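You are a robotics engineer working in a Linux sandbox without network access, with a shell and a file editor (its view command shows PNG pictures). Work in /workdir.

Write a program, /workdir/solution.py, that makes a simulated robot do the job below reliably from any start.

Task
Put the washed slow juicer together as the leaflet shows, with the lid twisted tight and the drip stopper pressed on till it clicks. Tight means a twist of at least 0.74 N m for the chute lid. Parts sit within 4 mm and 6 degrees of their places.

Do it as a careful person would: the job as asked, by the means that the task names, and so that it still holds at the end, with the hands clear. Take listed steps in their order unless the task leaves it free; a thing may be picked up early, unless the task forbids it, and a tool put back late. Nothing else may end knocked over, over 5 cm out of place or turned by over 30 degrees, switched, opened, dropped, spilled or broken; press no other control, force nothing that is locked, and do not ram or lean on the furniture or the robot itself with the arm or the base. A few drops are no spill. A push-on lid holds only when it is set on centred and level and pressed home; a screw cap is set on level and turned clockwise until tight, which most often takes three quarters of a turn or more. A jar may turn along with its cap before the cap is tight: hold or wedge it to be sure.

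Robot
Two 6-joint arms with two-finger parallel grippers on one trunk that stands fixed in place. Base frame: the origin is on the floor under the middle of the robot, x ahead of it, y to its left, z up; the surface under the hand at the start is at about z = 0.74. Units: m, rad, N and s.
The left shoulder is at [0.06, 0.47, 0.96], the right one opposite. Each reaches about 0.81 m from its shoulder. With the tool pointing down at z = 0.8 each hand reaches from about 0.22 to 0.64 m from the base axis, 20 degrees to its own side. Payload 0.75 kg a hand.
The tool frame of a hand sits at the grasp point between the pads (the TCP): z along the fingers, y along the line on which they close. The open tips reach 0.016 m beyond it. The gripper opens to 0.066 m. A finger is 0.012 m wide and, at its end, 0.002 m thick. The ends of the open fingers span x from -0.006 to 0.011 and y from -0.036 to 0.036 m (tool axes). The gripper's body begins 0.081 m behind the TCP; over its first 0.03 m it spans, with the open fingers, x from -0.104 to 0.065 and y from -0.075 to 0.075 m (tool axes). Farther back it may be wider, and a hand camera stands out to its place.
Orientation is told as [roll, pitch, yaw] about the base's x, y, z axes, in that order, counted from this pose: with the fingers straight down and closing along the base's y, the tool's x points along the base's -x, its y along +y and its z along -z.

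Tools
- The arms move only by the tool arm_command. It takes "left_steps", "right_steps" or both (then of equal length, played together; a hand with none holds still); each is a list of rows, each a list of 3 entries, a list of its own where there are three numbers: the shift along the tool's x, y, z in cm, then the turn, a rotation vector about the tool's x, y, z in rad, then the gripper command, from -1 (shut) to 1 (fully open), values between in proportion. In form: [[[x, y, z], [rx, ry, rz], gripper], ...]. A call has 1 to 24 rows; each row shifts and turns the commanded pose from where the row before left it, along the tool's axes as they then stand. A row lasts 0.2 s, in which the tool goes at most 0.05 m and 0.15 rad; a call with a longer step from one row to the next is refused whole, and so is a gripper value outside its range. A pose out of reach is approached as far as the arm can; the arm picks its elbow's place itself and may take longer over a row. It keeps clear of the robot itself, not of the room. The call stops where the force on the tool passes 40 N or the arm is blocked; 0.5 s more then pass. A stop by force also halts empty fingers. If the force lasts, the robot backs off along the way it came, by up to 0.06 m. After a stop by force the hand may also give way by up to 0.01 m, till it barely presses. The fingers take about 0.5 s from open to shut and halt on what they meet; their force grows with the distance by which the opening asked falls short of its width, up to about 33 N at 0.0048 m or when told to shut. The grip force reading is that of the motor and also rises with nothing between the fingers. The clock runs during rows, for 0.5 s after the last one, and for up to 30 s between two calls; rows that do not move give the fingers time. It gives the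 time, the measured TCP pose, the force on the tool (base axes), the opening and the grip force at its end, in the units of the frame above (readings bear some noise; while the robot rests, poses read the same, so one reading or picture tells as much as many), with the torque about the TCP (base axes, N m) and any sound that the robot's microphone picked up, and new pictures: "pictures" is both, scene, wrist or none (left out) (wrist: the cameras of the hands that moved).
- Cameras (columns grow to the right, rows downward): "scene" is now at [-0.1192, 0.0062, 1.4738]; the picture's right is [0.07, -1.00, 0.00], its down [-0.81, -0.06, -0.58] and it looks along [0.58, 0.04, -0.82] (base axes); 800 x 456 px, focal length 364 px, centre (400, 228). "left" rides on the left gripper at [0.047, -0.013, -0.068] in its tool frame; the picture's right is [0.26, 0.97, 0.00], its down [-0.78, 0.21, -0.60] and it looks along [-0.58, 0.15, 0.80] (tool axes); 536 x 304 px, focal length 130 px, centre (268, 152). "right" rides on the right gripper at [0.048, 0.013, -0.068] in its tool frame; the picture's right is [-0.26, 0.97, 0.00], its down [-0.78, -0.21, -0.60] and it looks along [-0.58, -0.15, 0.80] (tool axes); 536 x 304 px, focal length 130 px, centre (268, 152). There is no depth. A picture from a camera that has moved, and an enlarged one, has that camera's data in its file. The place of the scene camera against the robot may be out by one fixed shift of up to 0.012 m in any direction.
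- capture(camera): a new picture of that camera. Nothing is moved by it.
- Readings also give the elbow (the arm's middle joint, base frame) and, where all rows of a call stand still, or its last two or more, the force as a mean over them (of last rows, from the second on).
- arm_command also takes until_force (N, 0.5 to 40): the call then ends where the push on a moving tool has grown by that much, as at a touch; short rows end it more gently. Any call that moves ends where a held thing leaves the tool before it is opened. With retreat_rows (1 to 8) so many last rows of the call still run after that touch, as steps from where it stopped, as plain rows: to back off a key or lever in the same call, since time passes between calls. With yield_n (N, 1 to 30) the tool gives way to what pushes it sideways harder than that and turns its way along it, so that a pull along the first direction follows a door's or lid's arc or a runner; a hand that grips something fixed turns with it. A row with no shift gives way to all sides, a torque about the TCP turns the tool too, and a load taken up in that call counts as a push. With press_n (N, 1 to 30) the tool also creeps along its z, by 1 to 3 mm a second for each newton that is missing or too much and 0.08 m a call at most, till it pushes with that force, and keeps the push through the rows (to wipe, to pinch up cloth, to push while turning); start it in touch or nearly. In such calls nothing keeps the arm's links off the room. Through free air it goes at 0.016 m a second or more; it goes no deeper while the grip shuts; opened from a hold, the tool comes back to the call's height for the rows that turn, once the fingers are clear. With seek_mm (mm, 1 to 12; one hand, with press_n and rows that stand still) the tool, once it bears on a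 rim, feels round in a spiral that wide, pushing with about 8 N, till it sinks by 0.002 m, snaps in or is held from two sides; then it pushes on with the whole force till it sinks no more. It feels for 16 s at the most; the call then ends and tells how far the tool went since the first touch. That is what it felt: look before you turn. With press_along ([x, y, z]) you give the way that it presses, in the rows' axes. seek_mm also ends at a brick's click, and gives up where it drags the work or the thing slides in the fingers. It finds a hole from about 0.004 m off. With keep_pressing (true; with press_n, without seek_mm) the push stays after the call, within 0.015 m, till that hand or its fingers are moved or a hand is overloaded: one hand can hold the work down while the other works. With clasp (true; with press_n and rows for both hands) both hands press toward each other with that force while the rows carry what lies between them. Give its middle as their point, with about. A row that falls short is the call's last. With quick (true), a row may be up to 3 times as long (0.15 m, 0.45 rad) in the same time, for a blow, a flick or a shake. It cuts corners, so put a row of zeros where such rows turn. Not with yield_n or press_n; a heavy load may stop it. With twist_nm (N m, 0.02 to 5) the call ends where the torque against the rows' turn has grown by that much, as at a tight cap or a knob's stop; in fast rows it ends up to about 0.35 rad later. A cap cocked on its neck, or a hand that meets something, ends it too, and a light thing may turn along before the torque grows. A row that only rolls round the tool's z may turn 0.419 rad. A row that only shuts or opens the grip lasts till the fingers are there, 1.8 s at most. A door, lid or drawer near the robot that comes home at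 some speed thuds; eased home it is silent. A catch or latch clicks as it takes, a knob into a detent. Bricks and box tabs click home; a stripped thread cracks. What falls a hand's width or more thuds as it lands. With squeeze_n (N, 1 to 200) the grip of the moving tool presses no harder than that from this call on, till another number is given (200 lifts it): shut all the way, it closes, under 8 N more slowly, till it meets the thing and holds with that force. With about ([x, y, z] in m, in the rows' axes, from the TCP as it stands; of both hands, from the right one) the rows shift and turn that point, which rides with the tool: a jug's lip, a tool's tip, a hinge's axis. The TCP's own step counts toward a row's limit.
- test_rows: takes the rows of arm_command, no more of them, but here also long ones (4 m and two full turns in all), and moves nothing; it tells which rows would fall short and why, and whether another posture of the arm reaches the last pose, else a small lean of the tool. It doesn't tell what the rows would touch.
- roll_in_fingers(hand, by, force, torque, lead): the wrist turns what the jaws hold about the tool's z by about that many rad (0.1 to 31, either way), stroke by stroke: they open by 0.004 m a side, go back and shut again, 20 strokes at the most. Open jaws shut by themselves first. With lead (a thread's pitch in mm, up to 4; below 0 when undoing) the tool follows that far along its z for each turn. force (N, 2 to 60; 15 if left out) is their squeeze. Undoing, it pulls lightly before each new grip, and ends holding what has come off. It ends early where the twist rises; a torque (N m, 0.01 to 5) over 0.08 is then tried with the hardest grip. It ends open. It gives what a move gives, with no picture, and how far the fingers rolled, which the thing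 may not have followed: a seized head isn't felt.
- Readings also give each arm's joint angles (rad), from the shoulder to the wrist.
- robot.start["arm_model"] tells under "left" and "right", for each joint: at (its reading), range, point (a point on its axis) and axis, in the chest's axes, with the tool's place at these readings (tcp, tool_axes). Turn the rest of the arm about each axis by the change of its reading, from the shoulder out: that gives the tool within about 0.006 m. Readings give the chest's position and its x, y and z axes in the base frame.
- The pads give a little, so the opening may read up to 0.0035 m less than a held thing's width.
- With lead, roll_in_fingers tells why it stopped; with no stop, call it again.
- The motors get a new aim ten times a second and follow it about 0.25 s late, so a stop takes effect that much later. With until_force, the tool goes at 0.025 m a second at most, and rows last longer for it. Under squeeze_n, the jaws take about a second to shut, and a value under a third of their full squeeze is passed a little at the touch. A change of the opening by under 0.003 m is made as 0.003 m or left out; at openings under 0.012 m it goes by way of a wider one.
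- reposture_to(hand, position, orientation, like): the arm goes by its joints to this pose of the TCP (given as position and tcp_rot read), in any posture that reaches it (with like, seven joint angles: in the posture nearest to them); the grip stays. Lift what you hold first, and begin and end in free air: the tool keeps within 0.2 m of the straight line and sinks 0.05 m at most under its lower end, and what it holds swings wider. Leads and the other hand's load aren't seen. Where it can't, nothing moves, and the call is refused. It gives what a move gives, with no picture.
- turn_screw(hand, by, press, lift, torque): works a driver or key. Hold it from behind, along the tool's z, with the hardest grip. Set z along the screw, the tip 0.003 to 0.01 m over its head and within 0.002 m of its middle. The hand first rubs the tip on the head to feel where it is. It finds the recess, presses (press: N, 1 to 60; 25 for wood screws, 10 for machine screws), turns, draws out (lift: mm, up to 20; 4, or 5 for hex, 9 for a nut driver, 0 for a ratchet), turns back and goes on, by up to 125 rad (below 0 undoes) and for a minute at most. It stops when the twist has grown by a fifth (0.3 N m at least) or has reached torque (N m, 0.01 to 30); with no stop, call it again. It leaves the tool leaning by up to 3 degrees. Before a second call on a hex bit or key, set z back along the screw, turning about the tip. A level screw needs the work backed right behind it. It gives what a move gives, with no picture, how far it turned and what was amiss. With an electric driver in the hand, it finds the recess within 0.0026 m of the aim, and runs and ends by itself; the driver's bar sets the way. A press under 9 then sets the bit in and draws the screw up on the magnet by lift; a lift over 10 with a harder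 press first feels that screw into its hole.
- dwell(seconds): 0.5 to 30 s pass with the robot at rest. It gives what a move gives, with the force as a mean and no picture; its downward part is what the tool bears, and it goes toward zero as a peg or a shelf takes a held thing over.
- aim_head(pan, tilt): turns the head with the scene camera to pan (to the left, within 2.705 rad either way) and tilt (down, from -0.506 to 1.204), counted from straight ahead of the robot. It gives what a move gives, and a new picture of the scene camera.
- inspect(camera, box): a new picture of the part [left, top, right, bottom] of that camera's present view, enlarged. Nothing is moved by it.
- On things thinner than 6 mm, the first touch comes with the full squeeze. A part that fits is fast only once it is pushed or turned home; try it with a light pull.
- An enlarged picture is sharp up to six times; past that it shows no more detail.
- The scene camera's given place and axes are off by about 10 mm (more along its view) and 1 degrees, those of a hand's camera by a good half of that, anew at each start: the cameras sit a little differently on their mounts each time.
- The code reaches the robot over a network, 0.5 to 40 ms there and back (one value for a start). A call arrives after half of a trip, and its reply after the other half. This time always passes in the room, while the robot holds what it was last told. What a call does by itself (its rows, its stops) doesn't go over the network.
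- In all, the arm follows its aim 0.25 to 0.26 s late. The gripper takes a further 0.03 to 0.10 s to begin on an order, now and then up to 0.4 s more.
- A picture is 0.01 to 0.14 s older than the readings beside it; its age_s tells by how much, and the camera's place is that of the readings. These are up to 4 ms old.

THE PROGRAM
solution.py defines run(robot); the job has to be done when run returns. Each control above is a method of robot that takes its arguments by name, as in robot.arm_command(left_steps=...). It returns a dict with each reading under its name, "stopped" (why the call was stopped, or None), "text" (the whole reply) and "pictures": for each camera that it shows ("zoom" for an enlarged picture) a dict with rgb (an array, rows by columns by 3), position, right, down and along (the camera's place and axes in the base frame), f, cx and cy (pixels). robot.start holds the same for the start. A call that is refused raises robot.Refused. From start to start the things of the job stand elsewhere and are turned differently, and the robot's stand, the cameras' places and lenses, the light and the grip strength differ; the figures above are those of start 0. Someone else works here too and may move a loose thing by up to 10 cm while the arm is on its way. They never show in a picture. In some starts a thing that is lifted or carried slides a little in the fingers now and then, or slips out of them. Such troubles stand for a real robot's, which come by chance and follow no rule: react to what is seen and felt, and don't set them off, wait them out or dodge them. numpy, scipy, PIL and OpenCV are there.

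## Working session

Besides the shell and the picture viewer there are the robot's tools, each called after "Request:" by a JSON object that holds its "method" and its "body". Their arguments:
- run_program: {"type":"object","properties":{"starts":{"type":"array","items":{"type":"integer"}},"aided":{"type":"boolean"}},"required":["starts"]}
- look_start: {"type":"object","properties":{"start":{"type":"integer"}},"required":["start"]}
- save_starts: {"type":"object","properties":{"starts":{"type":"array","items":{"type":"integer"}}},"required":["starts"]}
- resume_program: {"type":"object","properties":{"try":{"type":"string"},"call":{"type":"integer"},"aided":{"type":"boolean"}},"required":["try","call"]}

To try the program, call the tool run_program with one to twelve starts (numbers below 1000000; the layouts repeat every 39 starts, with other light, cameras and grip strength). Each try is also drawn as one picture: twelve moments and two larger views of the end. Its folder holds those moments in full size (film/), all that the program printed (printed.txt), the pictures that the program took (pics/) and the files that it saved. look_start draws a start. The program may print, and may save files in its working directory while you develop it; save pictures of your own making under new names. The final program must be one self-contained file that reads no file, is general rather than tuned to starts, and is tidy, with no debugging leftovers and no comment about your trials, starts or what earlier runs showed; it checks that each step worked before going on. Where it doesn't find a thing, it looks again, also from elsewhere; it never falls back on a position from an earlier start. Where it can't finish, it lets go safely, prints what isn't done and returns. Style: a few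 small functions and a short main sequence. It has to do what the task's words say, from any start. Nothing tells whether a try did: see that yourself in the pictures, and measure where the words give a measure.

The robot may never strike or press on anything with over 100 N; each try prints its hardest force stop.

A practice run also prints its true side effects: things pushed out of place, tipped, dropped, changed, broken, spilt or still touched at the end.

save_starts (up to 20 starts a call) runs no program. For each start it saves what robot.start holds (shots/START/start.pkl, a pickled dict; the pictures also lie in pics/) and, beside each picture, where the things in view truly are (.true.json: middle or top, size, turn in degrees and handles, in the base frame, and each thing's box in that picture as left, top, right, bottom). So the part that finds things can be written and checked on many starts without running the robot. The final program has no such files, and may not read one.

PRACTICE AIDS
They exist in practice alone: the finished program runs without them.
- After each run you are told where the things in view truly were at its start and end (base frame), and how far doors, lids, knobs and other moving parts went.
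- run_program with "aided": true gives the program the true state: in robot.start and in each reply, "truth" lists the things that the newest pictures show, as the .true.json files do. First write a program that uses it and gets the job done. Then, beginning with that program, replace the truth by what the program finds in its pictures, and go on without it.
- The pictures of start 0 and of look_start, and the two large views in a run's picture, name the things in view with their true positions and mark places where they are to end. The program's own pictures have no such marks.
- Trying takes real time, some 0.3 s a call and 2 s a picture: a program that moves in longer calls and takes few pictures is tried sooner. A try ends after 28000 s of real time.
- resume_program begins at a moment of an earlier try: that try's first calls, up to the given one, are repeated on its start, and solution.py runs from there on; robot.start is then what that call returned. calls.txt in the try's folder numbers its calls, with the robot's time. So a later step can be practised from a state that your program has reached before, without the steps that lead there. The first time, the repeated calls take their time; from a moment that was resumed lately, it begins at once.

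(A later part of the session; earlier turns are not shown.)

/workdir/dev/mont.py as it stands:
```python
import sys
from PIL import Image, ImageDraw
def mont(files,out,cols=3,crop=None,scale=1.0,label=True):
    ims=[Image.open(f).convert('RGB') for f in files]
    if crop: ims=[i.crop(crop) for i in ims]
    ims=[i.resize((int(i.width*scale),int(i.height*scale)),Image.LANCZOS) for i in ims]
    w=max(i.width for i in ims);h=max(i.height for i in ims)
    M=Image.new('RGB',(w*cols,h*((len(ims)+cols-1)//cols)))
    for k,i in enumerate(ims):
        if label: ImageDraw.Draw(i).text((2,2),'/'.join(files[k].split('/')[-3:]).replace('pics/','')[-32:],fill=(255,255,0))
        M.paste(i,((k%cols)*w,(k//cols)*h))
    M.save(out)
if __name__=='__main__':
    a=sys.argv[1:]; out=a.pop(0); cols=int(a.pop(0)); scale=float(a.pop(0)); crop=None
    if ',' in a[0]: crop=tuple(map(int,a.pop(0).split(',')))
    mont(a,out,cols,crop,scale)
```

View /workdir/view/a.png

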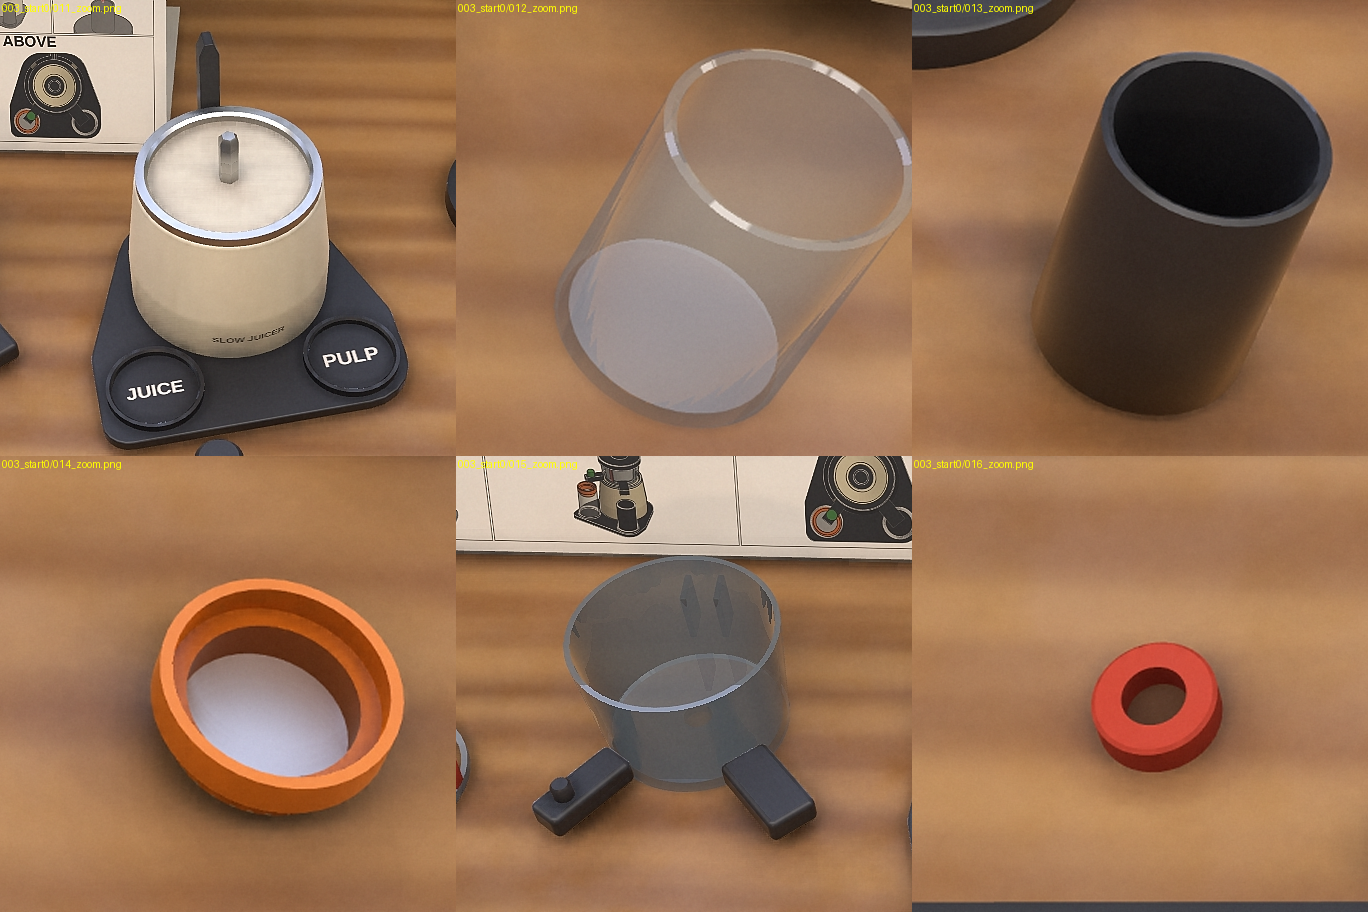

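View /workdir/view/b.png

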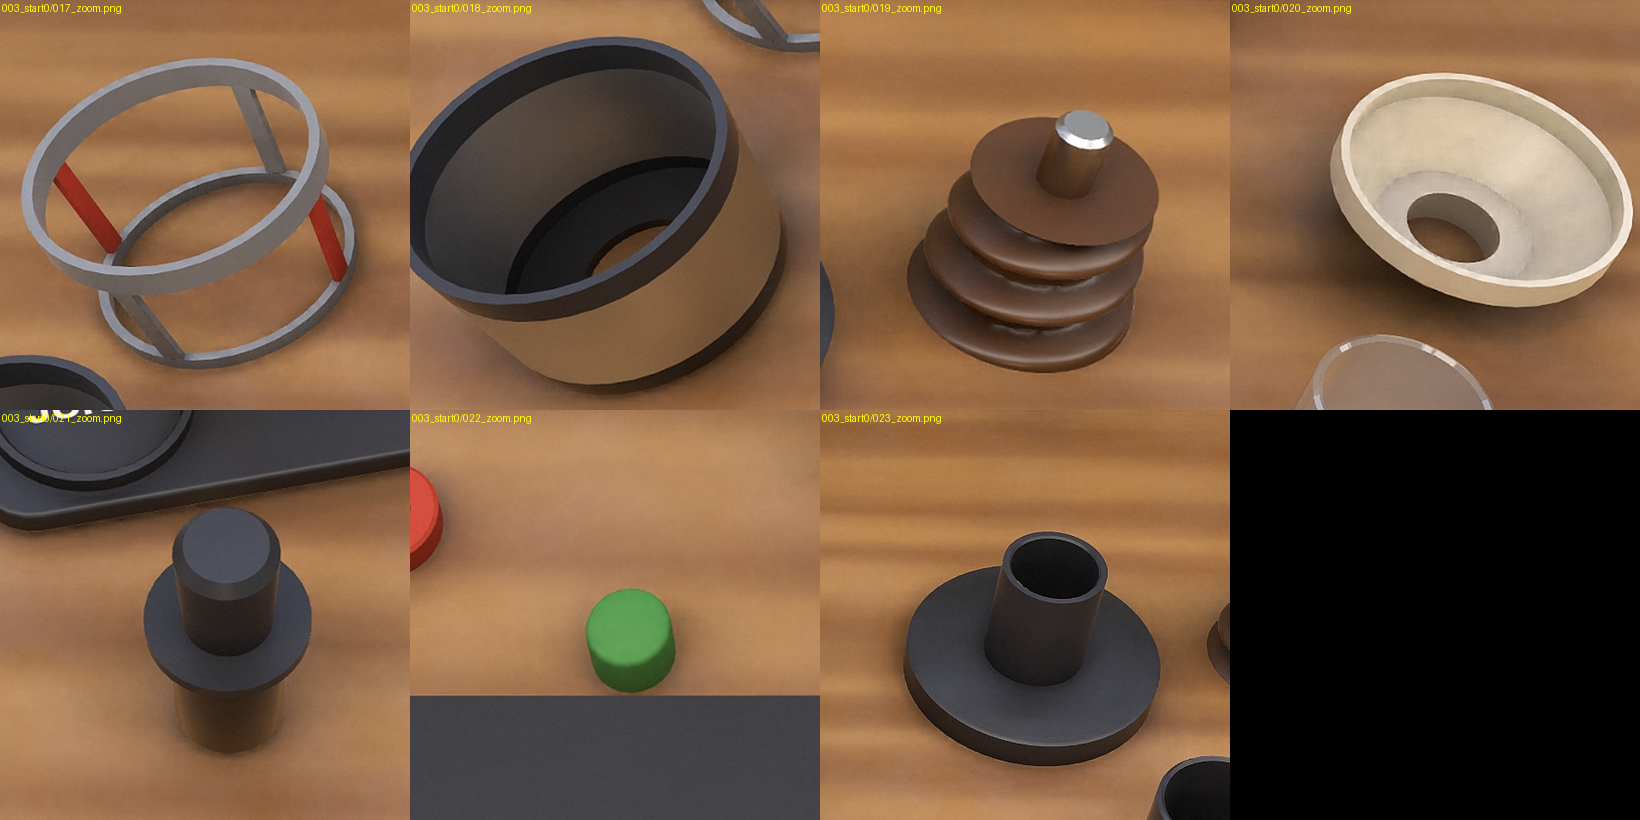

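```bash
cd /workdir; python3 - <<'EOF'
import json,pickle,numpy as np
T={}
for s in range(20):
    d={}
    for c in ('scene','left','right'):
        for t in json.load(open(f'shots/{s}/pics/000_{c}.true.json'))['things']: d[t['name']]=t
    T[s]=d
names=list(T[0])
for n in names:
    print(n, {tuple(T[s][n]['size']) for s in T if n in T[s]})
    print('  ',' '.join('%d:(%.2f,%.2f,%d)'%(s,*T[s][n]['centre'][:2],T[s][n]['yaw']) if n in T[s] else '%d:--'%s for s in T))
print({round(T[s]['juicer motor base']['foot_top_z'][0],3) for s in T})
print({k for s in T for k in T[s]})
for s in range(20):
    p=pickle.load(open(f'shots/{s}/start.pkl','rb'))
    print(s,p['left_position'],p['right_position'],p['head pan, tilt'],p['chest position'],[round(p['pictures'][c]['f'],1) for c in p['pictures']],p['pictures']['scene']['position'])
EOF
python3 dev/mont.py view/a.png 4 0.6 100,60,700,400 shots/{2,3,4,5,6,7,8,9,10,11,12,13,14,15,16,17}/pics/000_scene.png
```

```text
juicer motor base {(0.22, 0.205, 0.182)}
   0:(0.47,0.01,-78) 1:(0.48,-0.03,-91) 2:(0.47,0.02,-97) 3:(0.47,0.04,-94) 4:(0.55,0.06,-88) 5:(0.42,0.04,-89) 6:(0.49,-0.04,-90) 7:(0.46,0.02,-105) 8:(0.49,0.02,-90) 9:(0.51,0.01,-95) 10:(0.52,0.01,-99) 11:(0.50,-0.00,-89) 12:(0.46,-0.05,-90) 13:(0.42,-0.00,-94) 14:(0.47,-0.01,-98) 15:(0.41,0.00,-93) 16:(0.57,0.02,-85) 17:(0.46,-0.03,-96) 18:(0.51,0.07,-90) 19:(0.56,0.02,-85)
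juice beaker {(0.058, 0.058, 0.085)}
   0:(0.32,-0.36,-112) 1:(0.27,-0.19,-79) 2:(0.38,-0.16,-110) 3:(0.66,-0.28,-21) 4:(0.43,-0.13,-97) 5:(0.25,-0.19,105) 6:(0.30,-0.12,-64) 7:(0.53,-0.20,-75) 8:(0.49,-0.19,-123) 9:(0.41,-0.16,-92) 10:(0.42,-0.17,54) 11:(0.40,-0.24,94) 12:(0.26,-0.14,-118) 13:(0.34,-0.25,0) 14:(0.41,-0.23,-104) 15:(0.34,-0.16,-90) 16:(0.43,-0.26,-104) 17:(0.40,-0.24,137) 18:(0.49,-0.11,-99) 19:(0.50,-0.20,-110)
pulp pot {(0.058, 0.058, 0.085)}
   0:(0.42,-0.27,-81) 1:(0.24,-0.42,-19) 2:(0.39,-0.30,-92) 3:(0.36,-0.17,154) 4:(0.35,-0.37,139) 5:(0.48,-0.26,-161) 6:(0.56,-0.41,-178) 7:(0.23,-0.34,-59) 8:(0.40,-0.15,176) 9:(0.35,-0.33,-73) 10:(0.30,-0.11,136) 11:(0.31,-0.32,-65) 12:(0.33,-0.27,-156) 13:(0.25,-0.42,-171) 14:(0.40,-0.34,-155) 15:(0.36,-0.26,88) 16:(0.34,-0.37,83) 17:(0.40,-0.33,95) 18:(0.41,-0.22,-26) 19:(0.39,-0.17,142)
froth sieve {(0.058, 0.058, 0.026)}
   0:(0.29,-0.21,96) 1:(0.38,-0.24,-28) 2:(0.29,-0.28,-80) 3:(0.27,-0.01,176) 4:(0.38,0.16,85) 5:(0.24,0.07,-119) 6:(0.28,-0.26,-156) 7:(0.27,0.05,37) 8:(0.30,-0.05,-86) 9:(0.31,-0.13,-130) 10:(0.27,-0.33,-7) 11:(0.28,-0.06,-66) 12:(0.24,-0.27,166) 13:(0.25,-0.20,-82) 14:(0.30,-0.23,-113) 15:(0.24,-0.14,-80) 16:(0.39,-0.17,-102) 17:(0.30,-0.22,-119) 18:(0.30,-0.27,130) 19:(0.34,-0.37,52)
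juicer drum {(0.16, 0.174, 0.08)}
   0:(0.49,0.24,-90) 1:(0.49,0.23,-87) 2:(0.60,0.25,-95) 3:(0.46,0.30,-88) 4:(0.62,0.32,-88) 5:(0.48,0.29,-74) 6:(0.48,0.17,-92) 7:(0.49,0.27,-95) 8:(0.43,0.28,-92) 9:(0.46,0.24,-82) 10:(0.52,0.26,-90) 11:(0.48,0.23,95) 12:(0.48,0.18,-92) 13:(0.51,0.25,-73) 14:(0.55,0.23,-88) 15:(0.43,0.25,-127) 16:(0.60,0.27,-73) 17:(0.55,0.22,-74) 18:(0.56,0.30,-88) 19:(0.59,0.25,-94)
shaft seal {(0.03, 0.03, 0.01)}
   0:(0.27,0.17,-39) 1:(0.29,0.24,-19) 2:(0.31,-0.07,-125) 3:(0.29,0.34,17) 4:(0.38,0.23,119) 5:(0.26,0.44,-101) 6:(0.32,0.15,-6) 7:(0.33,0.21,74) 8:(0.30,0.30,-135) 9:(0.31,0.12,-105) 10:(0.27,0.17,-42) 11:(0.20,0.23,170) 12:(0.29,0.14,-178) 13:(0.23,0.32,-65) 14:(0.28,-0.11,179) 15:(0.24,0.18,-59) 16:(0.40,-0.05,179) 17:(0.29,-0.12,164) 18:(0.34,0.15,-97) 19:(0.36,0.21,91)
wiper cage {(0.108, 0.108, 0.066)}
   0:(0.46,0.42,-9) 1:(0.49,0.44,143) 2:(0.52,0.42,111) 3:(0.45,0.47,-78) 4:(0.55,0.51,-87) 5:(0.55,0.53,73) 6:(0.49,0.41,-1) 7:(0.48,0.47,86) 8:(0.51,0.50,-89) 9:(0.58,0.51,56) 10:(0.53,0.50,17) 11:(0.44,0.43,29) 12:(0.54,0.40,-35) 13:(0.53,0.43,-107) 14:(0.47,0.42,101) 15:(0.52,0.49,71) 16:(0.56,0.48,-105) 17:(0.61,0.45,17) 18:(0.58,0.53,33) 19:(0.53,0.45,121)
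strainer basket {(0.098, 0.098, 0.068)}
   0:(0.32,0.44,-11) 1:(0.31,0.34,179) 2:(0.34,0.40,112) 3:(0.28,0.49,142) 4:(0.39,0.34,80) 5:(0.31,0.56,-51) 6:(0.27,0.32,-172) 7:(0.32,0.40,-89) 8:(0.36,0.46,131) 9:(0.38,0.48,-7) 10:(0.34,0.35,40) 11:(0.30,0.17,6) 12:(0.30,0.38,-143) 13:(0.38,0.49,121) 14:(0.31,0.42,-74) 15:(0.36,0.50,168) 16:(0.40,0.42,164) 17:(0.42,0.43,113) 18:(0.34,0.27,-166) 19:(0.37,0.44,131)
juicer auger {(0.074, 0.074, 0.076)}
   0:(0.59,-0.36,65) 1:(0.55,-0.49,-145) 2:(0.66,-0.26,-80) 3:(0.49,-0.30,-90) 4:(0.74,-0.26,-142) 5:(0.50,-0.37,90) 6:(0.53,-0.50,100) 7:(0.62,-0.35,128) 8:(0.24,-0.32,-23) 9:(0.64,-0.42,-80) 10:(0.64,-0.41,38) 11:(0.66,-0.42,-177) 12:(0.52,-0.44,-99) 13:(0.59,-0.43,107) 14:(0.64,-0.40,121) 15:(0.67,-0.29,-87) 16:(0.61,-0.45,-50) 17:(0.57,-0.45,29) 18:(0.57,-0.33,-36) 19:(0.65,-0.37,-133)
fruit hopper {(0.104, 0.104, 0.046)}
   0:(0.45,-0.45,-109) 1:(0.38,-0.53,-167) 2:(0.52,-0.44,8) 3:(0.38,-0.33,17) 4:(0.52,-0.36,-68) 5:(0.30,-0.42,127) 6:(0.29,-0.43,-87) 7:(0.36,-0.48,-172) 8:(0.40,-0.32,-85) 9:(0.50,-0.50,-51) 10:(0.39,-0.33,71) 11:(0.40,-0.52,-178) 12:(0.28,-0.44,164) 13:(0.43,-0.42,-43) 14:(0.42,-0.52,49) 15:(0.48,-0.48,16) 16:(0.48,-0.41,-91) 17:(0.39,-0.54,79) 18:(0.43,-0.38,5) 19:(0.49,-0.40,97)
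fruit pusher {(0.048, 0.048, 0.092)}
   0:(0.29,0.02,72) 1:(0.27,-0.34,10) 2:(0.28,-0.37,114) 3:(0.25,-0.33,-42) 4:(0.41,-0.22,-36) 5:(0.25,-0.29,77) 6:(0.38,-0.30,-16) 7:(0.25,-0.22,-82) 8:(0.22,-0.22,104) 9:(0.38,-0.23,-1) 10:(0.50,-0.33,87) 11:(0.28,-0.42,86) 12:(0.44,-0.33,-137) 13:(0.24,-0.29,-24) 14:(0.23,-0.32,-152) 15:(0.22,-0.33,0) 16:(0.34,-0.29,116) 17:(0.27,-0.45,-65) 18:(0.36,0.06,83) 19:(0.40,-0.26,-66)
drip stopper {(0.022, 0.022, 0.018)}
   0:(0.23,0.10,-14) 1:(0.28,0.14,-127) 2:(0.34,0.17,-106) 3:(0.23,0.32,-163) 4:(0.42,0.44,-126) 5:(0.32,0.30,-127) 6:(0.26,0.13,-25) 7:(0.38,0.52,28) 8:(0.26,0.12,-50) 9:(0.28,0.32,0) 10:(0.36,0.20,-20) 11:(0.21,0.14,-129) 12:(0.25,0.02,118) 13:(0.36,0.31,-160) 14:(0.25,-0.03,145) 15:(0.28,0.30,142) 16:(0.40,0.09,59) 17:(0.30,0.09,-20) 18:(0.40,0.37,95) 19:(0.40,0.09,-129)
chute lid {(0.13, 0.13, 0.075)}
   0:(0.58,-0.23,-93) 1:(0.66,-0.24,-78) 2:(0.53,-0.24,-92) 3:(0.49,-0.16,-90) 4:(0.58,-0.16,-98) 5:(0.64,-0.08,31) 6:(0.51,-0.25,-92) 7:(0.37,-0.30,-87) 8:(0.65,-0.20,151) 9:(0.58,-0.25,157) 10:(0.67,-0.24,-120) 11:(0.57,-0.25,102) 12:(0.68,-0.26,-148) 13:(0.48,-0.24,108) 14:(0.56,-0.23,-85) 15:(0.53,-0.24,59) 16:(0.61,-0.25,-112) 17:(0.72,-0.23,164) 18:(0.67,-0.15,-66) 19:(0.70,-0.22,-71)
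{0.74}
{'strainer basket', 'drip stopper', 'juicer auger', 'chute lid', 'leaflet', 'fruit pusher', 'juicer motor base', 'juicer drum', 'juice beaker', 'pulp pot', 'wiper cage', 'shaft seal', 'froth sieve', 'lid', 'fruit hopper'}
0 [0.2828, 0.062, 1.0484] [0.3147, -0.1621, 1.0844] [0.07, 0.956] [0.0, -0.0001, 0.96] [363.8, 130.1, 130.1] [-0.1192  0.0062  1.4738]
1 [0.2875, 0.0279, 1.0444] [0.3256, -0.2627, 1.0881] [0.038, 0.817] [-0.0, 0.0001, 0.9601] [326.3, 130.1, 130.1] [-0.1087  0.0038  1.4868]
2 [0.3393, 0.0974, 0.9952] [0.299, -0.1893, 1.1013] [-0.234, 0.915] [0.0001, -0.0002, 0.9601] [277.5, 130.1, 130.1] [-0.1183 -0.0211  1.4775]
3 [0.265, 0.1173, 1.0685] [0.2666, -0.1121, 1.0749] [0.316, 1.089] [-0.0, 0.0, 0.96] [299.3, 130.1, 130.1] [-0.1344  0.0237  1.4628]
4 [0.3491, 0.2314, 1.0789] [0.328, -0.1294, 1.0393] [-0.044, 0.89] [0.0001, -0.0001, 0.96] [272.7, 130.1, 130.1] [-0.114  -0.004   1.4796]
5 [0.2595, 0.1288, 1.0968] [0.2637, -0.1183, 1.0836] [0.12, 1.044] [-0.0002, -0.0001, 0.9599] [352.2, 130.1, 130.1] [-0.1271  0.0097  1.4663]
6 [0.288, 0.0221, 1.0495] [0.3775, -0.2932, 1.0561] [-0.094, 0.77] [0.0, 0.0001, 0.9602] [304.0, 130.1, 130.1] [-0.1059 -0.0095  1.4914]
7 [0.3333, 0.1182, 0.9963] [0.3737, -0.1853, 0.9966] [-0.201, 0.883] [0.0001, -0.0, 0.96] [318.5, 130.1, 130.1] [-0.1153 -0.0187  1.4804]
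8 [0.3136, 0.1647, 1.1086] [0.3201, -0.1494, 1.0257] [-0.084, 0.84] [0.0001, 0.0, 0.9599] [321.9, 130.1, 130.1] [-0.1106 -0.0082  1.4845]
9 [0.3279, 0.1309, 0.996] [0.316, -0.1595, 1.039] [-0.04, 0.939] [-0.0, -0.0, 0.9602] [322.9, 130.1, 130.1] [-0.1178 -0.0035  1.4752]
10 [0.3472, 0.0644, 1.0302] [0.3558, -0.2185, 1.0428] [0.012, 0.826] [-0.0, 0.0001, 0.9599] [300.7, 130.1, 130.1] [-1.0920e-01  1.2000e-03  1.4859e+00]
11 [0.2829, 0.0602, 1.0749] [0.4406, -0.3286, 1.0229] [-0.087, 0.881] [0.0, -0.0001, 0.96] [324.4, 130.1, 130.1] [-0.1136 -0.0082  1.4805]
12 [0.2864, 0.036, 1.044] [0.4248, -0.3564, 1.0535] [-0.091, 1.065] [0.0, 0.0001, 0.96] [277.8, 130.1, 130.1] [-0.1287 -0.0071  1.4647]
13 [0.3389, 0.0974, 0.996] [0.344, -0.2372, 1.0833] [0.098, 0.981] [0.0001, -0.0, 0.96] [324.1, 130.1, 130.1] [-0.1215  0.0084  1.4716]
14 [0.3464, 0.0674, 1.0221] [0.4176, -0.295, 1.0533] [-0.103, 1.058] [-0.0003, -0.0001, 0.96] [278.1, 130.1, 130.1] [-0.1282 -0.0082  1.4652]
15 [0.3422, 0.087, 0.9952] [0.2913, -0.2024, 1.1134] [0.0, 0.915] [-0.0001, 0.0002, 0.9602] [352.7, 130.1, 130.1] [-1.1580e-01  1.0000e-04  1.4774e+00]
16 [0.2768, 0.0864, 1.0557] [0.3457, -0.2347, 1.0709] [-0.108, 0.827] [-0.0, -0.0, 0.96] [371.6, 130.1, 130.1] [-0.1099 -0.0105  1.4858]
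17 [0.2792, 0.075, 1.0788] [0.3513, -0.227, 1.0689] [-0.246, 0.791] [-0.0, 0.0001, 0.9599] [294.7, 130.1, 130.1] [-0.1099 -0.0243  1.4893]
18 [0.33, 0.1254, 0.9957] [0.3132, -0.1643, 1.0638] [0.009, 0.738] [0.0001, -0.0, 0.96] [311.4, 130.1, 130.1] [-1.0360e-01  9.0000e-04  1.4947e+00]
19 [0.2793, 0.0776, 1.0509] [0.2946, -0.1967, 1.1175] [0.14, 0.803] [-0.0001, 0.0, 0.96] [298.4, 130.1, 130.1] [-0.1087  0.0138  1.4881]
```

View /workdir/view/a.png

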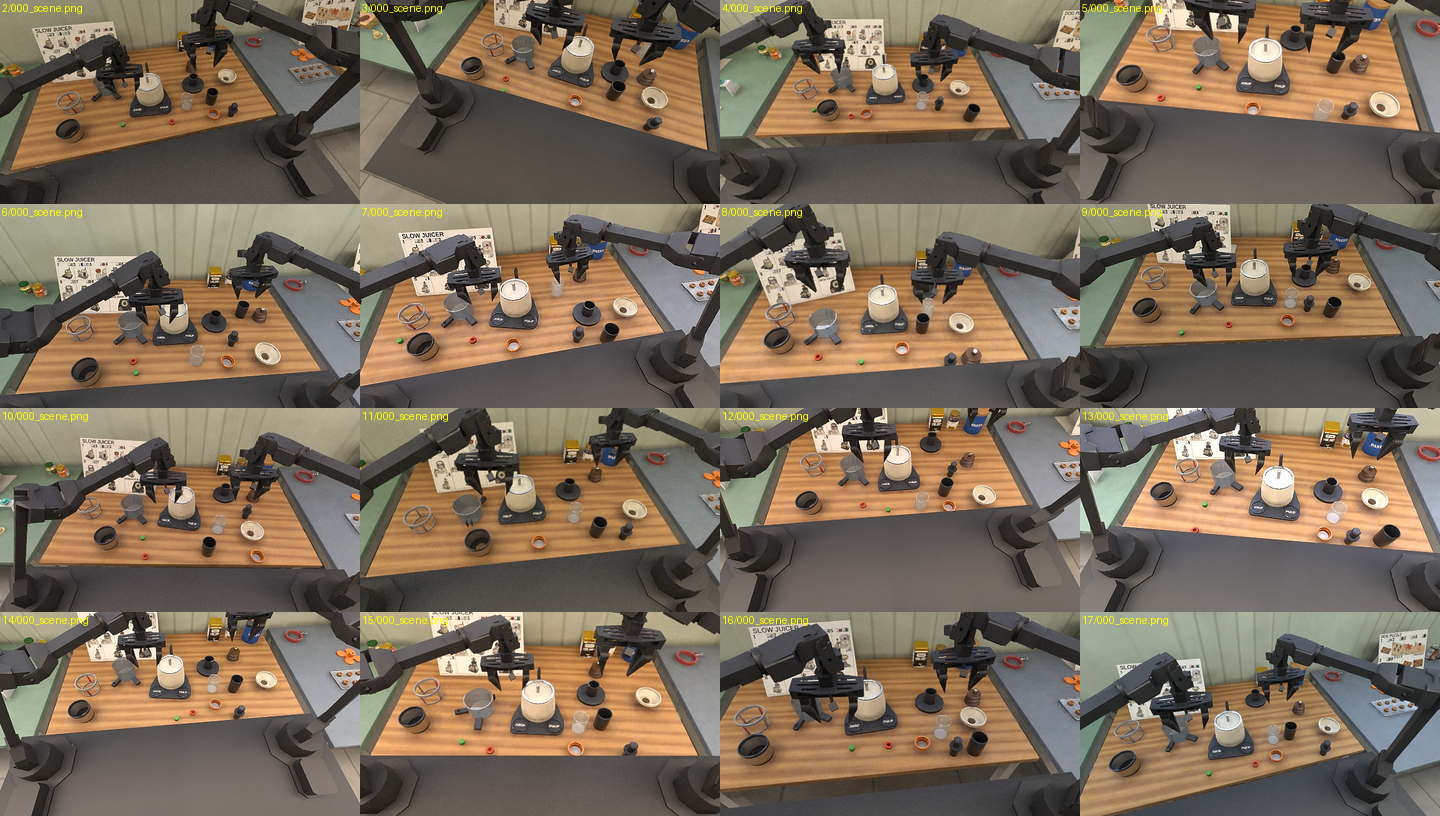

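```bash
cd /workdir; cat > dev/util.py <<'EOF'
import numpy as np, pickle
from scipy.spatial.transform import Rotation as Rot
np.set_printoptions(precision=4,suppress=True,linewidth=170)
D=np.diag([-1.,1,-1])
def Rof(rpy): return Rot.from_euler('xyz',rpy).as_matrix()@D
def rv2R(v): return Rot.from_rotvec(v).as_matrix()
def R2rv(R): return Rot.from_matrix(R).as_rotvec()
def tool(az,tilt,roll=0): return rv2R([0,0,az])@rv2R([0,-tilt,0])@D@rv2R([0,0,roll])
def rows(p0,R0,p1,R1,g,step=0.04,turn=0.12):
    p1=np.array(p1,float)
    rv=R2rv(R0.T@R1)
    n=max(1,int(np.ceil(max(np.linalg.norm(p1-p0)/step,np.linalg.norm(rv)/turn))))
    out=[];R=R0
    for i in range(n):
        out.append([list(R.T@(p1-p0)/n*100),list(rv/n),g]);R=R@rv2R(rv/n)
    return out
def pose(r,h): return np.array(r[h+'_position']),Rof(r[h+'_tcp_rot'])
def px(P,p):
    d=np.array(p)-P['position']; z=d@P['along']
    return np.stack([P['cx']+P['f']*(d@P['right'])/z, P['cy']+P['f']*(d@P['down'])/z],-1)
def zoom(robot,cam,P,p,k=6):
    u,v=px(P,p); H,W=P['rgb'].shape[:2]; w,h=W/2/k,H/2/k
    u=np.clip(u,w,W-w);v=np.clip(v,h,H-h)
    return robot.inspect(camera=cam,box=[float(u-w),float(v-h),float(u+w),float(v+h)])
EOF
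cat > solution.py <<'EOF'
import sys,os,time
print(os.getcwd(), os.listdir('.'), os.path.exists('/workdir/dev'))
EOF
cat dev/util.py >> solution.py; cat >> solution.py <<'EOF'
def run(robot):
    r=robot.start
    def go(h,p,R,g=1,**k):
        nonlocal r
        r=robot.arm_command(**{h+'_steps':rows(*pose(r,h),p,R,g)},**k)
        q,Q=pose(r,h)
        print('go',h,np.array(p),'err',(q-p)*1000,np.degrees(R2rv(Q@R.T)),r['stopped'],r['time'],r[h+'_contact_force'])
    go('left',[0.25,0.55,1.1],tool(0,0))
    go('right',[0.42,-0.1,1.05],tool(0.8,0.7))
    def st(row,n=1):
        nonlocal r
        p0,R0=pose(r,'right'); t=time.time()
        r=robot.arm_command(right_steps=[row]*n)
        q,Q=pose(r,'right')
        print(row,n,'moved(tool)',R0.T@(q-p0)*1000,np.degrees(R2rv(R0.T@Q)),q,r['time'],r['right_contact_force'],round(time.time()-t,2))
    for i in range(3): st([[0,0,0],[0,0,0],1])
    for ax in range(3):
        for sg in (1,-1):
            for i in range(6):
                d=[0,0,0];d[ax]=0.1*sg
                st([d,[0,0,0],1])
    for ax in range(3):
        for sg in (1,-1):
            d=[0,0,0];d[ax]=1.0*sg
            st([d,[0,0,0],1],2)
    r=robot.aim_head(pan=0,tilt=0.8);P=r['pictures']['scene']
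    for R in (tool(0.8,0.7),tool(0,0),tool(1.57,0),tool(1.57,1.57)):
        go('right',[0.33,-0.15,1.05],R)
        p,R=pose(r,'right')
        t=time.time();z=zoom(robot,'scene',P,p-0.07*R[:,2],3.5);print(z['text'],time.time()-t)
    W=robot.capture(camera='right')['pictures']['right']
    t=time.time();z=zoom(robot,'right',W,p,3);print(z['text'],time.time()-t,z['pictures']['zoom']['rgb'].shape,list(z))
    x=robot.test_rows(right_steps=[[[0,0,50],[0,0,0],1]]);print(x)
    pickle.dump(r,open('x.pkl','wb'))
EOF
```

```text
(no output)
```

Request:
{"method": "run_program", "body": {"starts": [0], "aided": true}}

```text
start 0: the program ran to its end; ended at 50 s after 59 calls; force stops 0; side effects: none; picture: runs/004_start0/film.png
truly, at the start (base frame, m): juicer motor base middle [0.466, 0.007, 0.831], turned -78.0 degrees; juice beaker middle [0.324, -0.361, 0.782], turned -112.0 degrees; pulp pot middle [0.418, -0.272, 0.782], turned -81.0 degrees; froth sieve middle [0.295, -0.214, 0.753], turned 96.0 degrees; juicer drum middle [0.489, 0.238, 0.78], turned -90.0 degrees; shaft seal middle [0.268, 0.168, 0.745], turned -39.0 degrees; wiper cage middle [0.455, 0.417, 0.773], turned -9.0 degrees; strainer basket middle [0.315, 0.44, 0.774], turned -11.0 degrees; juicer auger middle [0.591, -0.358, 0.778], turned 65.0 degrees; fruit hopper middle [0.454, -0.445, 0.763], turned -109.0 degrees; fruit pusher middle [0.286, 0.017, 0.786], turned 72.0 degrees; drip stopper middle [0.232, 0.099, 0.749], turned -14.0 degrees; chute lid middle [0.579, -0.225, 0.777], turned -93.0 degrees
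truly, at the end (base frame, m): juicer motor base middle [0.466, 0.007, 0.831], turned -78.0 degrees; juice beaker middle [0.324, -0.361, 0.782], turned -112.0 degrees; pulp pot middle [0.418, -0.272, 0.782], turned -81.0 degrees; froth sieve middle [0.295, -0.214, 0.753], turned 96.0 degrees; juicer drum middle [0.489, 0.238, 0.78], turned -90.0 degrees; shaft seal middle [0.268, 0.168, 0.745], turned -39.0 degrees; wiper cage middle [0.455, 0.417, 0.773], turned -9.0 degrees; strainer basket middle [0.315, 0.44, 0.774], turned -11.0 degrees; juicer auger middle [0.591, -0.358, 0.778], turned 65.0 degrees; fruit hopper middle [0.454, -0.445, 0.763], turned -109.0 degrees; fruit pusher middle [0.286, 0.017, 0.786], turned 72.0 degrees; drip stopper middle [0.232, 0.099, 0.749], turned -14.0 degrees; chute lid middle [0.579, -0.225, 0.777], turned -93.0 degrees
0.2, 0.0, 3.2]
3.50 times; it has an f, cx and cy of its own 1.7494995594024658
3.00 times; it has an f, cx and cy of its own 1.213057041168213 (304, 536, 3) ['stopped', 'text', '3.00 times; it has an f, cx and cy of its own', 'truth', 'pictures']
{'stopped': None, 'text': 'right hand would fall short: row 1 (row 1: joint 2 at its end (1 is at the shoulder); short by 0.089 m and 0.0 rad; no clear posture reaches the last pose from here)', 'right hand would fall short': 'row 1 (row 1: joint 2 at its end (1 is at the shoulder); short by 0.089 m and 0.0 rad; no clear posture reaches the last pose from here)', 'truth': [{'name': 'juicer motor base', 'centre': [0.466, 0.007, 0.831], 'size': [0.22, 0.205, 0.182], 'yaw': -78.0, 'tilt': 0, 'foot_top_z': [0.74, 0.922]}, {'name': 'juice beaker', 'centre': [0.324, -0.361, 0.782], 'size': [0.058, 0.058, 0.085], 'yaw': -112.0, 'tilt': 0, 'foot_top_z': [0.74, 0.825]}, {'name':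 'pulp pot', 'centre': [0.418, -0.272, 0.782], 'size': [0.058, 0.058, 0.085], 'yaw': -81.0, 'tilt': 0, 'foot_top_z': [0.74, 0.825]}, {'name': 'froth sieve', 'centre': [0.295, -0.214, 0.753], 'size': [0.058, 0.058, 0.026], 'yaw': 96.0, 'tilt': 0, 'foot_top_z': [0.74, 0.766]}, {'name': 'juicer drum', 'centre': [0.489, 0.238, 0.78], 'size': [0.16, 0.174, 0.08], 'yaw': -90.0, 'tilt': 0, 'foot_top_z': [0.74, 0.82]}, {'name': 'shaft seal', 'centre': [0.268, 0.168, 0.745], 'size': [0.03, 0.03, 0.01], 'yaw': -39.0, 'tilt': 0, 'foot_top_z': [0.74, 0.75]}, {'name': 'wiper cage', 'centre': [0.455, 0.417, 0.773], 'size': [0.108, 0.108, 0.066], 'yaw': -9.0, 'tilt': 0, 'foot_top_z': [0.74, 0.806]}, {'name': 'strainer basket', 'centre': [0.315, 0.44, 0.774], 'size': [0.098, 0.098, 0.068], 'yaw': -11.0, 'tilt': 0, 'foot_top_z': [0.74, 0.808]}, {'name': 'juicer auger', 'centre': [0.591, -0.358, 0.778], 'size': [0.074, 0.074, 0.076], 'yaw': 65.0, 'tilt': 0, 'foot_top_z': [0.74, 0.816]}, {'name': 'fruit hopper', 'centre': [0.454, -0.445, 0.763], 'size': [0.104, 0.104, 0.046], 'yaw': -109.0, 'tilt': 0, 'foot_top_z': [0.74, 0.786]}, {'name': 'fruit pusher', 'centre': [0.286, 0.017, 0.786], 'size': [0.048, 0.048, 0.092], 'yaw': 72.0, 'tilt': 0, 'foot_top_z': [0.74, 0.832]}, {'name': 'drip stopper', 'centre': [0.232, 0.099, 0.749], 'size': [0.022, 0.022, 0.018], 'yaw': -14.0, 'tilt': 0, 'foot_top_z': [0.74, 0.758]}, {'name': 'chute lid', 'centre': [0.579, -0.225, 0.777], 'size': [0.13, 0.13, 0.075], 'yaw': -93.0, 'tilt': 0, 'foot_top_z': [0.74, 0.815]}], 'pictures': {}}
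```

```bash
cd /workdir; ls runs/004_start0; head -60 runs/004_start0/printed.txt | cut -c1-190; python3 dev/mont.py view/a.png 2 0.9 runs/004_start0/pics/*zoom.png
```

```text
calls.txt
film
film.png
pics
printed.txt
solution.py
x.pkl
/workdir/runs/004_start0 ['.link', 'solution.py', 'printed.txt', 'pics'] True
go left [0.25 0.55 1.1 ] err [-3.  -0.1 -6.1] [-1.2035  0.2853  0.1176] None 3.2 [-2.4, -2.0, -4.5]
go right [ 0.42 -0.1   1.05] err [-0.8  1.3 -0.7] [-0.1442  0.2627  0.0163] None 5.5 [2.2, 4.5, 2.1]
[[0, 0, 0], [0, 0, 0], 1] 1 moved(tool) [-0.3393  0.3484  0.1534] [-0.0735 -0.1144 -0.0882] [ 0.4192 -0.0982  1.0494] 6.2 [3.2, 4.1, 2.3] 1.69
[[0, 0, 0], [0, 0, 0], 1] 1 moved(tool) [ 0.1193 -0.0697  0.0304] [0. 0. 0.] [ 0.4192 -0.0983  1.0493] 6.9 [2.3, 4.7, 1.9] 0.94
[[0, 0, 0], [0, 0, 0], 1] 1 moved(tool) [ 0.0642 -0.0002  0.0767] [0. 0. 0.] [ 0.4192 -0.0983  1.0492] 7.7 [2.3, 3.8, 1.6] 0.98
[[0.1, 0, 0], [0, 0, 0], 1] 1 moved(tool) [ 2.0094 -0.0609  1.1868] [-0.      0.1719  0.0003] [ 0.4187 -0.0989  1.047 ] 8.4 [3.7, 4.7, 1.6] 0.99
[[0.1, 0, 0], [0, 0, 0], 1] 1 moved(tool) [ 1.5966 -0.0653  1.1431] [0.     0.0573 0.0001] [ 0.4184 -0.0993  1.0451] 9.1 [4.5, 5.8, 1.1] 1.02
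[[0.1, 0, 0], [0, 0, 0], 1] 1 moved(tool) [1.1914 0.0797 0.4406] [-0.      0.1146  0.0002] [ 0.4179 -0.0997  1.044 ] 9.8 [4.3, 4.9, 1.8] 1.12
[[0.1, 0, 0], [0, 0, 0], 1] 1 moved(tool) [2.3375 0.0155 1.0515] [0.     0.1719 0.0003] [ 0.4171 -0.1005  1.0417] 10.5 [7.0, 5.2, 1.7] 1.07
[[0.1, 0, 0], [0, 0, 0], 1] 1 moved(tool) [ 0.8637  0.0112 -0.0627] [0. 0. 0.] [ 0.4166 -0.101   1.0412] 11.2 [6.8, 7.3, 1.3] 1.56
[[0.1, 0, 0], [0, 0, 0], 1] 1 moved(tool) [ 0.7138 -0.418   0.1891] [0. 0. 0.] [ 0.4166 -0.1016  1.0406] 12.0 [6.1, 6.6, 1.2] 0.9
[[-0.1, 0, 0], [0, 0, 0], 1] 1 moved(tool) [-0.1825  0.0698 -0.1088] [-0.     -0.0573 -0.0001] [ 0.4166 -0.1015  1.0408] 12.7 [3.9, 4.5, 0.1] 0.9
[[-0.1, 0, 0], [0, 0, 0], 1] 1 moved(tool) [ 0.0554 -0.0695 -0.0458] [0. 0. 0.] [ 0.4166 -0.1016  1.0408] 13.4 [0.0, 1.6, -2.1] 0.96
[[-0.1, 0, 0], [0, 0, 0], 1] 1 moved(tool) [ 0.4546  0.0068 -0.1153] [0.     0.1719 0.0003] [ 0.4163 -0.1019  1.0406] 14.1 [0.2, -0.2, -3.9] 0.94
[[-0.1, 0, 0], [0, 0, 0], 1] 1 moved(tool) [-1.7713  0.2765 -1.2633] [ 0.     -0.1146 -0.0002] [ 0.4165 -0.1013  1.0427] 14.8 [-3.2, -1.0, -3.4] 0.92
[[-0.1, 0, 0], [0, 0, 0], 1] 1 moved(tool) [-1.4673 -0.2872 -1.1245] [-0.     -0.0573 -0.0001] [ 0.417  -0.1012  1.0445] 15.6 [-3.1, -3.2, -2.6] 0.98
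[[-0.1, 0, 0], [0, 0, 0], 1] 1 moved(tool) [-0.7725 -0.0061 -0.2706] [ 0.     -0.1719 -0.0003] [ 0.4173 -0.1009  1.0452] 16.3 [-4.7, -3.6, -3.2] 1.63
[[0, 0.1, 0], [0, 0, 0], 1] 1 moved(tool) [-0.621   0.1402 -0.5241] [-0.     -0.0573 -0.0001] [ 0.4173 -0.1007  1.046 ] 17.0 [-2.9, -4.2, -3.6] 1.04
[[0, 0.1, 0], [0, 0, 0], 1] 1 moved(tool) [ 0.1761 -0.2806 -0.0168] [0.1146 0.1146 0.0001] [ 0.4174 -0.101   1.0459] 17.7 [-3.1, -4.0, -2.9] 0.98
[[0, 0.1, 0], [0, 0, 0], 1] 1 moved(tool) [-0.1777 -0.3546 -0.1126] [0.1146 0.     0.    ] [ 0.4177 -0.1012  1.0461] 18.4 [-1.0, -4.0, -2.7] 1.01
[[0, 0.1, 0], [0, 0, 0], 1] 1 moved(tool) [-0.0637 -0.0002 -0.0771] [0.0365 0.0001 0.0442] [ 0.4177 -0.1012  1.0462] 19.1 [-1.2, -2.6, -3.2] 1.0
[[0, 0.1, 0], [0, 0, 0], 1] 1 moved(tool) [-0.2439  1.4818  0.069 ] [0. 0. 0.] [ 0.4168 -0.1     1.0463] 19.8 [-1.8, -3.3, -3.3] 0.97
[[0, 0.1, 0], [0, 0, 0], 1] 1 moved(tool) [-0.1976  0.5652 -0.227 ] [0. 0. 0.] [ 0.4164 -0.0996  1.0466] 20.6 [-3.5, -4.7, -3.2] 0.98
[[0, -0.1, 0], [0, 0, 0], 1] 1 moved(tool) [-0.119   0.0696 -0.0315] [0.0573 0.     0.    ] [ 0.4164 -0.0995  1.0467] 21.3 [-2.2, -3.1, -1.6] 0.89
[[0, -0.1, 0], [0, 0, 0], 1] 1 moved(tool) [0.2332 0.2851 0.0658] [0. 0. 0.] [ 0.4161 -0.0994  1.0465] 22.0 [-1.3, -1.4, -1.0] 1.52
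[[0, -0.1, 0], [0, 0, 0], 1] 1 moved(tool) [-0.1238  0.4938 -0.0289] [-0.0831  0.0002  0.1766] [ 0.4158 -0.099   1.0466] 22.7 [-1.7, -1.5, -1.7] 0.84
[[0, -0.1, 0], [0, 0, 0], 1] 1 moved(tool) [-0.1286  0.1416 -0.153 ] [-0.0939 -0.1145 -0.0443] [ 0.4157 -0.0989  1.0468] 23.4 [-3.2, -1.6, -2.2] 0.96
[[0, -0.1, 0], [0, 0, 0], 1] 1 moved(tool) [-0.0576  0.3526  0.0485] [-0.2196  0.0005 -0.2645] [ 0.4155 -0.0986  1.0468] 24.1 [-1.9, -0.8, -1.8] 0.95
[[0, -0.1, 0], [0, 0, 0], 1] 1 moved(tool) [-0.2747 -1.2056 -0.0343] [0. 0. 0.] [ 0.4165 -0.0993  1.047 ] 24.8 [-3.8, -1.1, -1.5] 0.84
[[0, 0, 0.1], [0, 0, 0], 1] 1 moved(tool) [-0.1173 -0.0719 -0.0327] [ 0.0732 -0.0002  0.0882] [ 0.4166 -0.0993  1.0471] 25.6 [-1.7, -1.1, -1.4] 0.78
[[0, 0, 0.1], [0, 0, 0], 1] 1 moved(tool) [-0.4645  0.0652 -0.0041] [-0.0733 -0.1144 -0.0883] [ 0.4168 -0.099   1.0474] 26.3 [-4.2, -2.2, -0.7] 0.78
[[0, 0, 0.1], [0, 0, 0], 1] 1 moved(tool) [-0.1318 -0.1499  0.5002] [0. 0. 0.] [ 0.4172 -0.0988  1.0471] 27.0 [-5.7, -3.6, -1.2] 1.3
[[0, 0, 0.1], [0, 0, 0], 1] 1 moved(tool) [-0.0697 -0.0086  0.5789] [0. 0. 0.] [ 0.4175 -0.0985  1.0467] 27.7 [-5.5, -4.1, -1.3] 0.89
[[0, 0, 0.1], [0, 0, 0], 1] 1 moved(tool) [ 0.2863 -0.0758  0.6725] [0. 0. 0.] [ 0.4177 -0.0984  1.046 ] 28.4 [-5.0, -4.2, 0.0] 0.9
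[[0, 0, 0.1], [0, 0, 0], 1] 1 moved(tool) [-0.0947 -0.0144  0.9904] [0. 0. 0.] [ 0.4182 -0.0979  1.0453] 29.1 [-4.5, -4.3, -1.7] 0.94
[[0, 0, -0.1], [0, 0, 0], 1] 1 moved(tool) [-0.0979 -0.0749  0.2117] [ 0.     -0.0573 -0.0001] [ 0.4184 -0.0978  1.0452] 29.9 [-5.3, -3.3, -1.6] 0.95
[[0, 0, -0.1], [0, 0, 0], 1] 1 moved(tool) [-0.1174 -0.0719 -0.0324] [0. 0. 0.] [ 0.4185 -0.0978  1.0453] 30.6 [-3.2, -2.5, -0.3] 0.85
[[0, 0, -0.1], [0, 0, 0], 1] 1 moved(tool) [0. 0. 0.] [0. 0. 0.] [ 0.4185 -0.0978  1.0453] 31.3 [-1.4, -1.3, -0.6] 0.96
[[0, 0, -0.1], [0, 0, 0], 1] 1 moved(tool) [ 0.4005 -0.0643 -0.0741] [0.0733 0.1717 0.0884] [ 0.4183 -0.0981  1.0451] 32.0 [-1.7, -0.7, -1.6] 1.52
[[0, 0, -0.1], [0, 0, 0], 1] 1 moved(tool) [ 0.347  -0.1369 -0.0285] [-0.      0.1146  0.0002] [ 0.4182 -0.0984  1.0449] 32.7 [-1.9, -0.6, -1.7] 0.92
[[0, 0, -0.1], [0, 0, 0], 1] 1 moved(tool) [0.4729 0.0042 0.128 ] [-0.      0.1146  0.0002] [ 0.418  -0.0986  1.0445] 33.4 [0.6, 1.5, -2.3] 0.93
[[1.0, 0, 0], [0, 0, 0], 1] 2 moved(tool) [18.3113 -0.1448  0.9821] [-0.0729  0.0002 -0.0885] [ 0.4087 -0.1084  1.0321] 34.4 [6.2, 6.3, 0.9] 1.19
[[-1.0, 0, 0], [0, 0, 0], 1] 2 moved(tool) [-18.8391  -0.1684  -6.6371] [ 0.0733 -0.5158  0.0871] [ 0.416  -0.1011  1.0492] 35.3 [-6.5, -5.0, -2.2] 1.13
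[[0, 1.0, 0], [0, 0, 0], 1] 2 moved(tool) [-0.1161 15.6154  1.0423] [ 0.3438  0.1146 -0.0001] [ 0.4053 -0.0897  1.0485] 36.2 [-5.4, -6.8, -1.6] 1.16
[[0, -1.0, 0], [0, 0, 0], 1] 2 moved(tool) [ -0.0555 -15.5614   0.4995] [-0.2131  0.0574  0.0879] [ 0.4167 -0.1003  1.0482] 37.1 [-6.7, -4.3, -1.6] 1.13
[[0, 0, 1.0], [0, 0, 0], 1] 2 moved(tool) [ 0.6834  0.4607 18.8303] [-0.1306  0.1147 -0.0879] [ 0.4244 -0.0917  1.0333] 38.0 [-6.0, -5.3, -1.1] 2.01
[[0, 0, -1.0], [0, 0, 0], 1] 2 moved(tool) [ -1.4793  -0.232  -11.6403] [0. 0. 0.] [ 0.4202 -0.0964  1.0432] 38.9 [5.1, 6.5, 0.0] 1.51
go right [ 0.33 -0.15  1.05] err [ 2.5 -2.7  2.7] [ 0.0213 -0.1426 -0.0166] None 41.2 [4.3, 4.3, 2.5]
3.50 times; it has an f, cx and cy of its own 1.8315918445587158
go right [ 0.33 -0.15  1.05] err [-5.6 -1.2  3.4] [ 0.3479 -0.6855  0.6896] None 43.5 [-5.6, -5.5, -3.0]
3.50 times; it has an f, cx and cy of its own 1.7357957363128662
go right [ 0.33 -0.15  1.05] err [-0.2  1.1 -0.5] [ 0.1173  0.2854 -0.9737] None 46.7 [-5.0, -5.2, -2.7]
3.50 times; it has an f, cx and cy of its own 1.9621891975402832
go right [ 0.33 -0.15  1.05] err [0.5 1.4 3.1] [-0.0635 -0.3734  0.9742] None 50.0 [-0.2, 0.0, 3.2]
3.50 times; it has an f, cx and cy of its own 1.7494995594024658
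3.00 times; it has an f, cx and cy of its own 1.213057041168213 (304, 536, 3) ['stopped', 'text', '3.00 times; it has an f, cx and cy of its own', 'truth', 'pictures']
{'stopped': None, 'text': 'right hand would fall short: row 1 (row 1: joint 2 at its end (1 is at the shoulder); short by 0.089 m and 0.0 rad; no clear posture reaches the last pose from her
```

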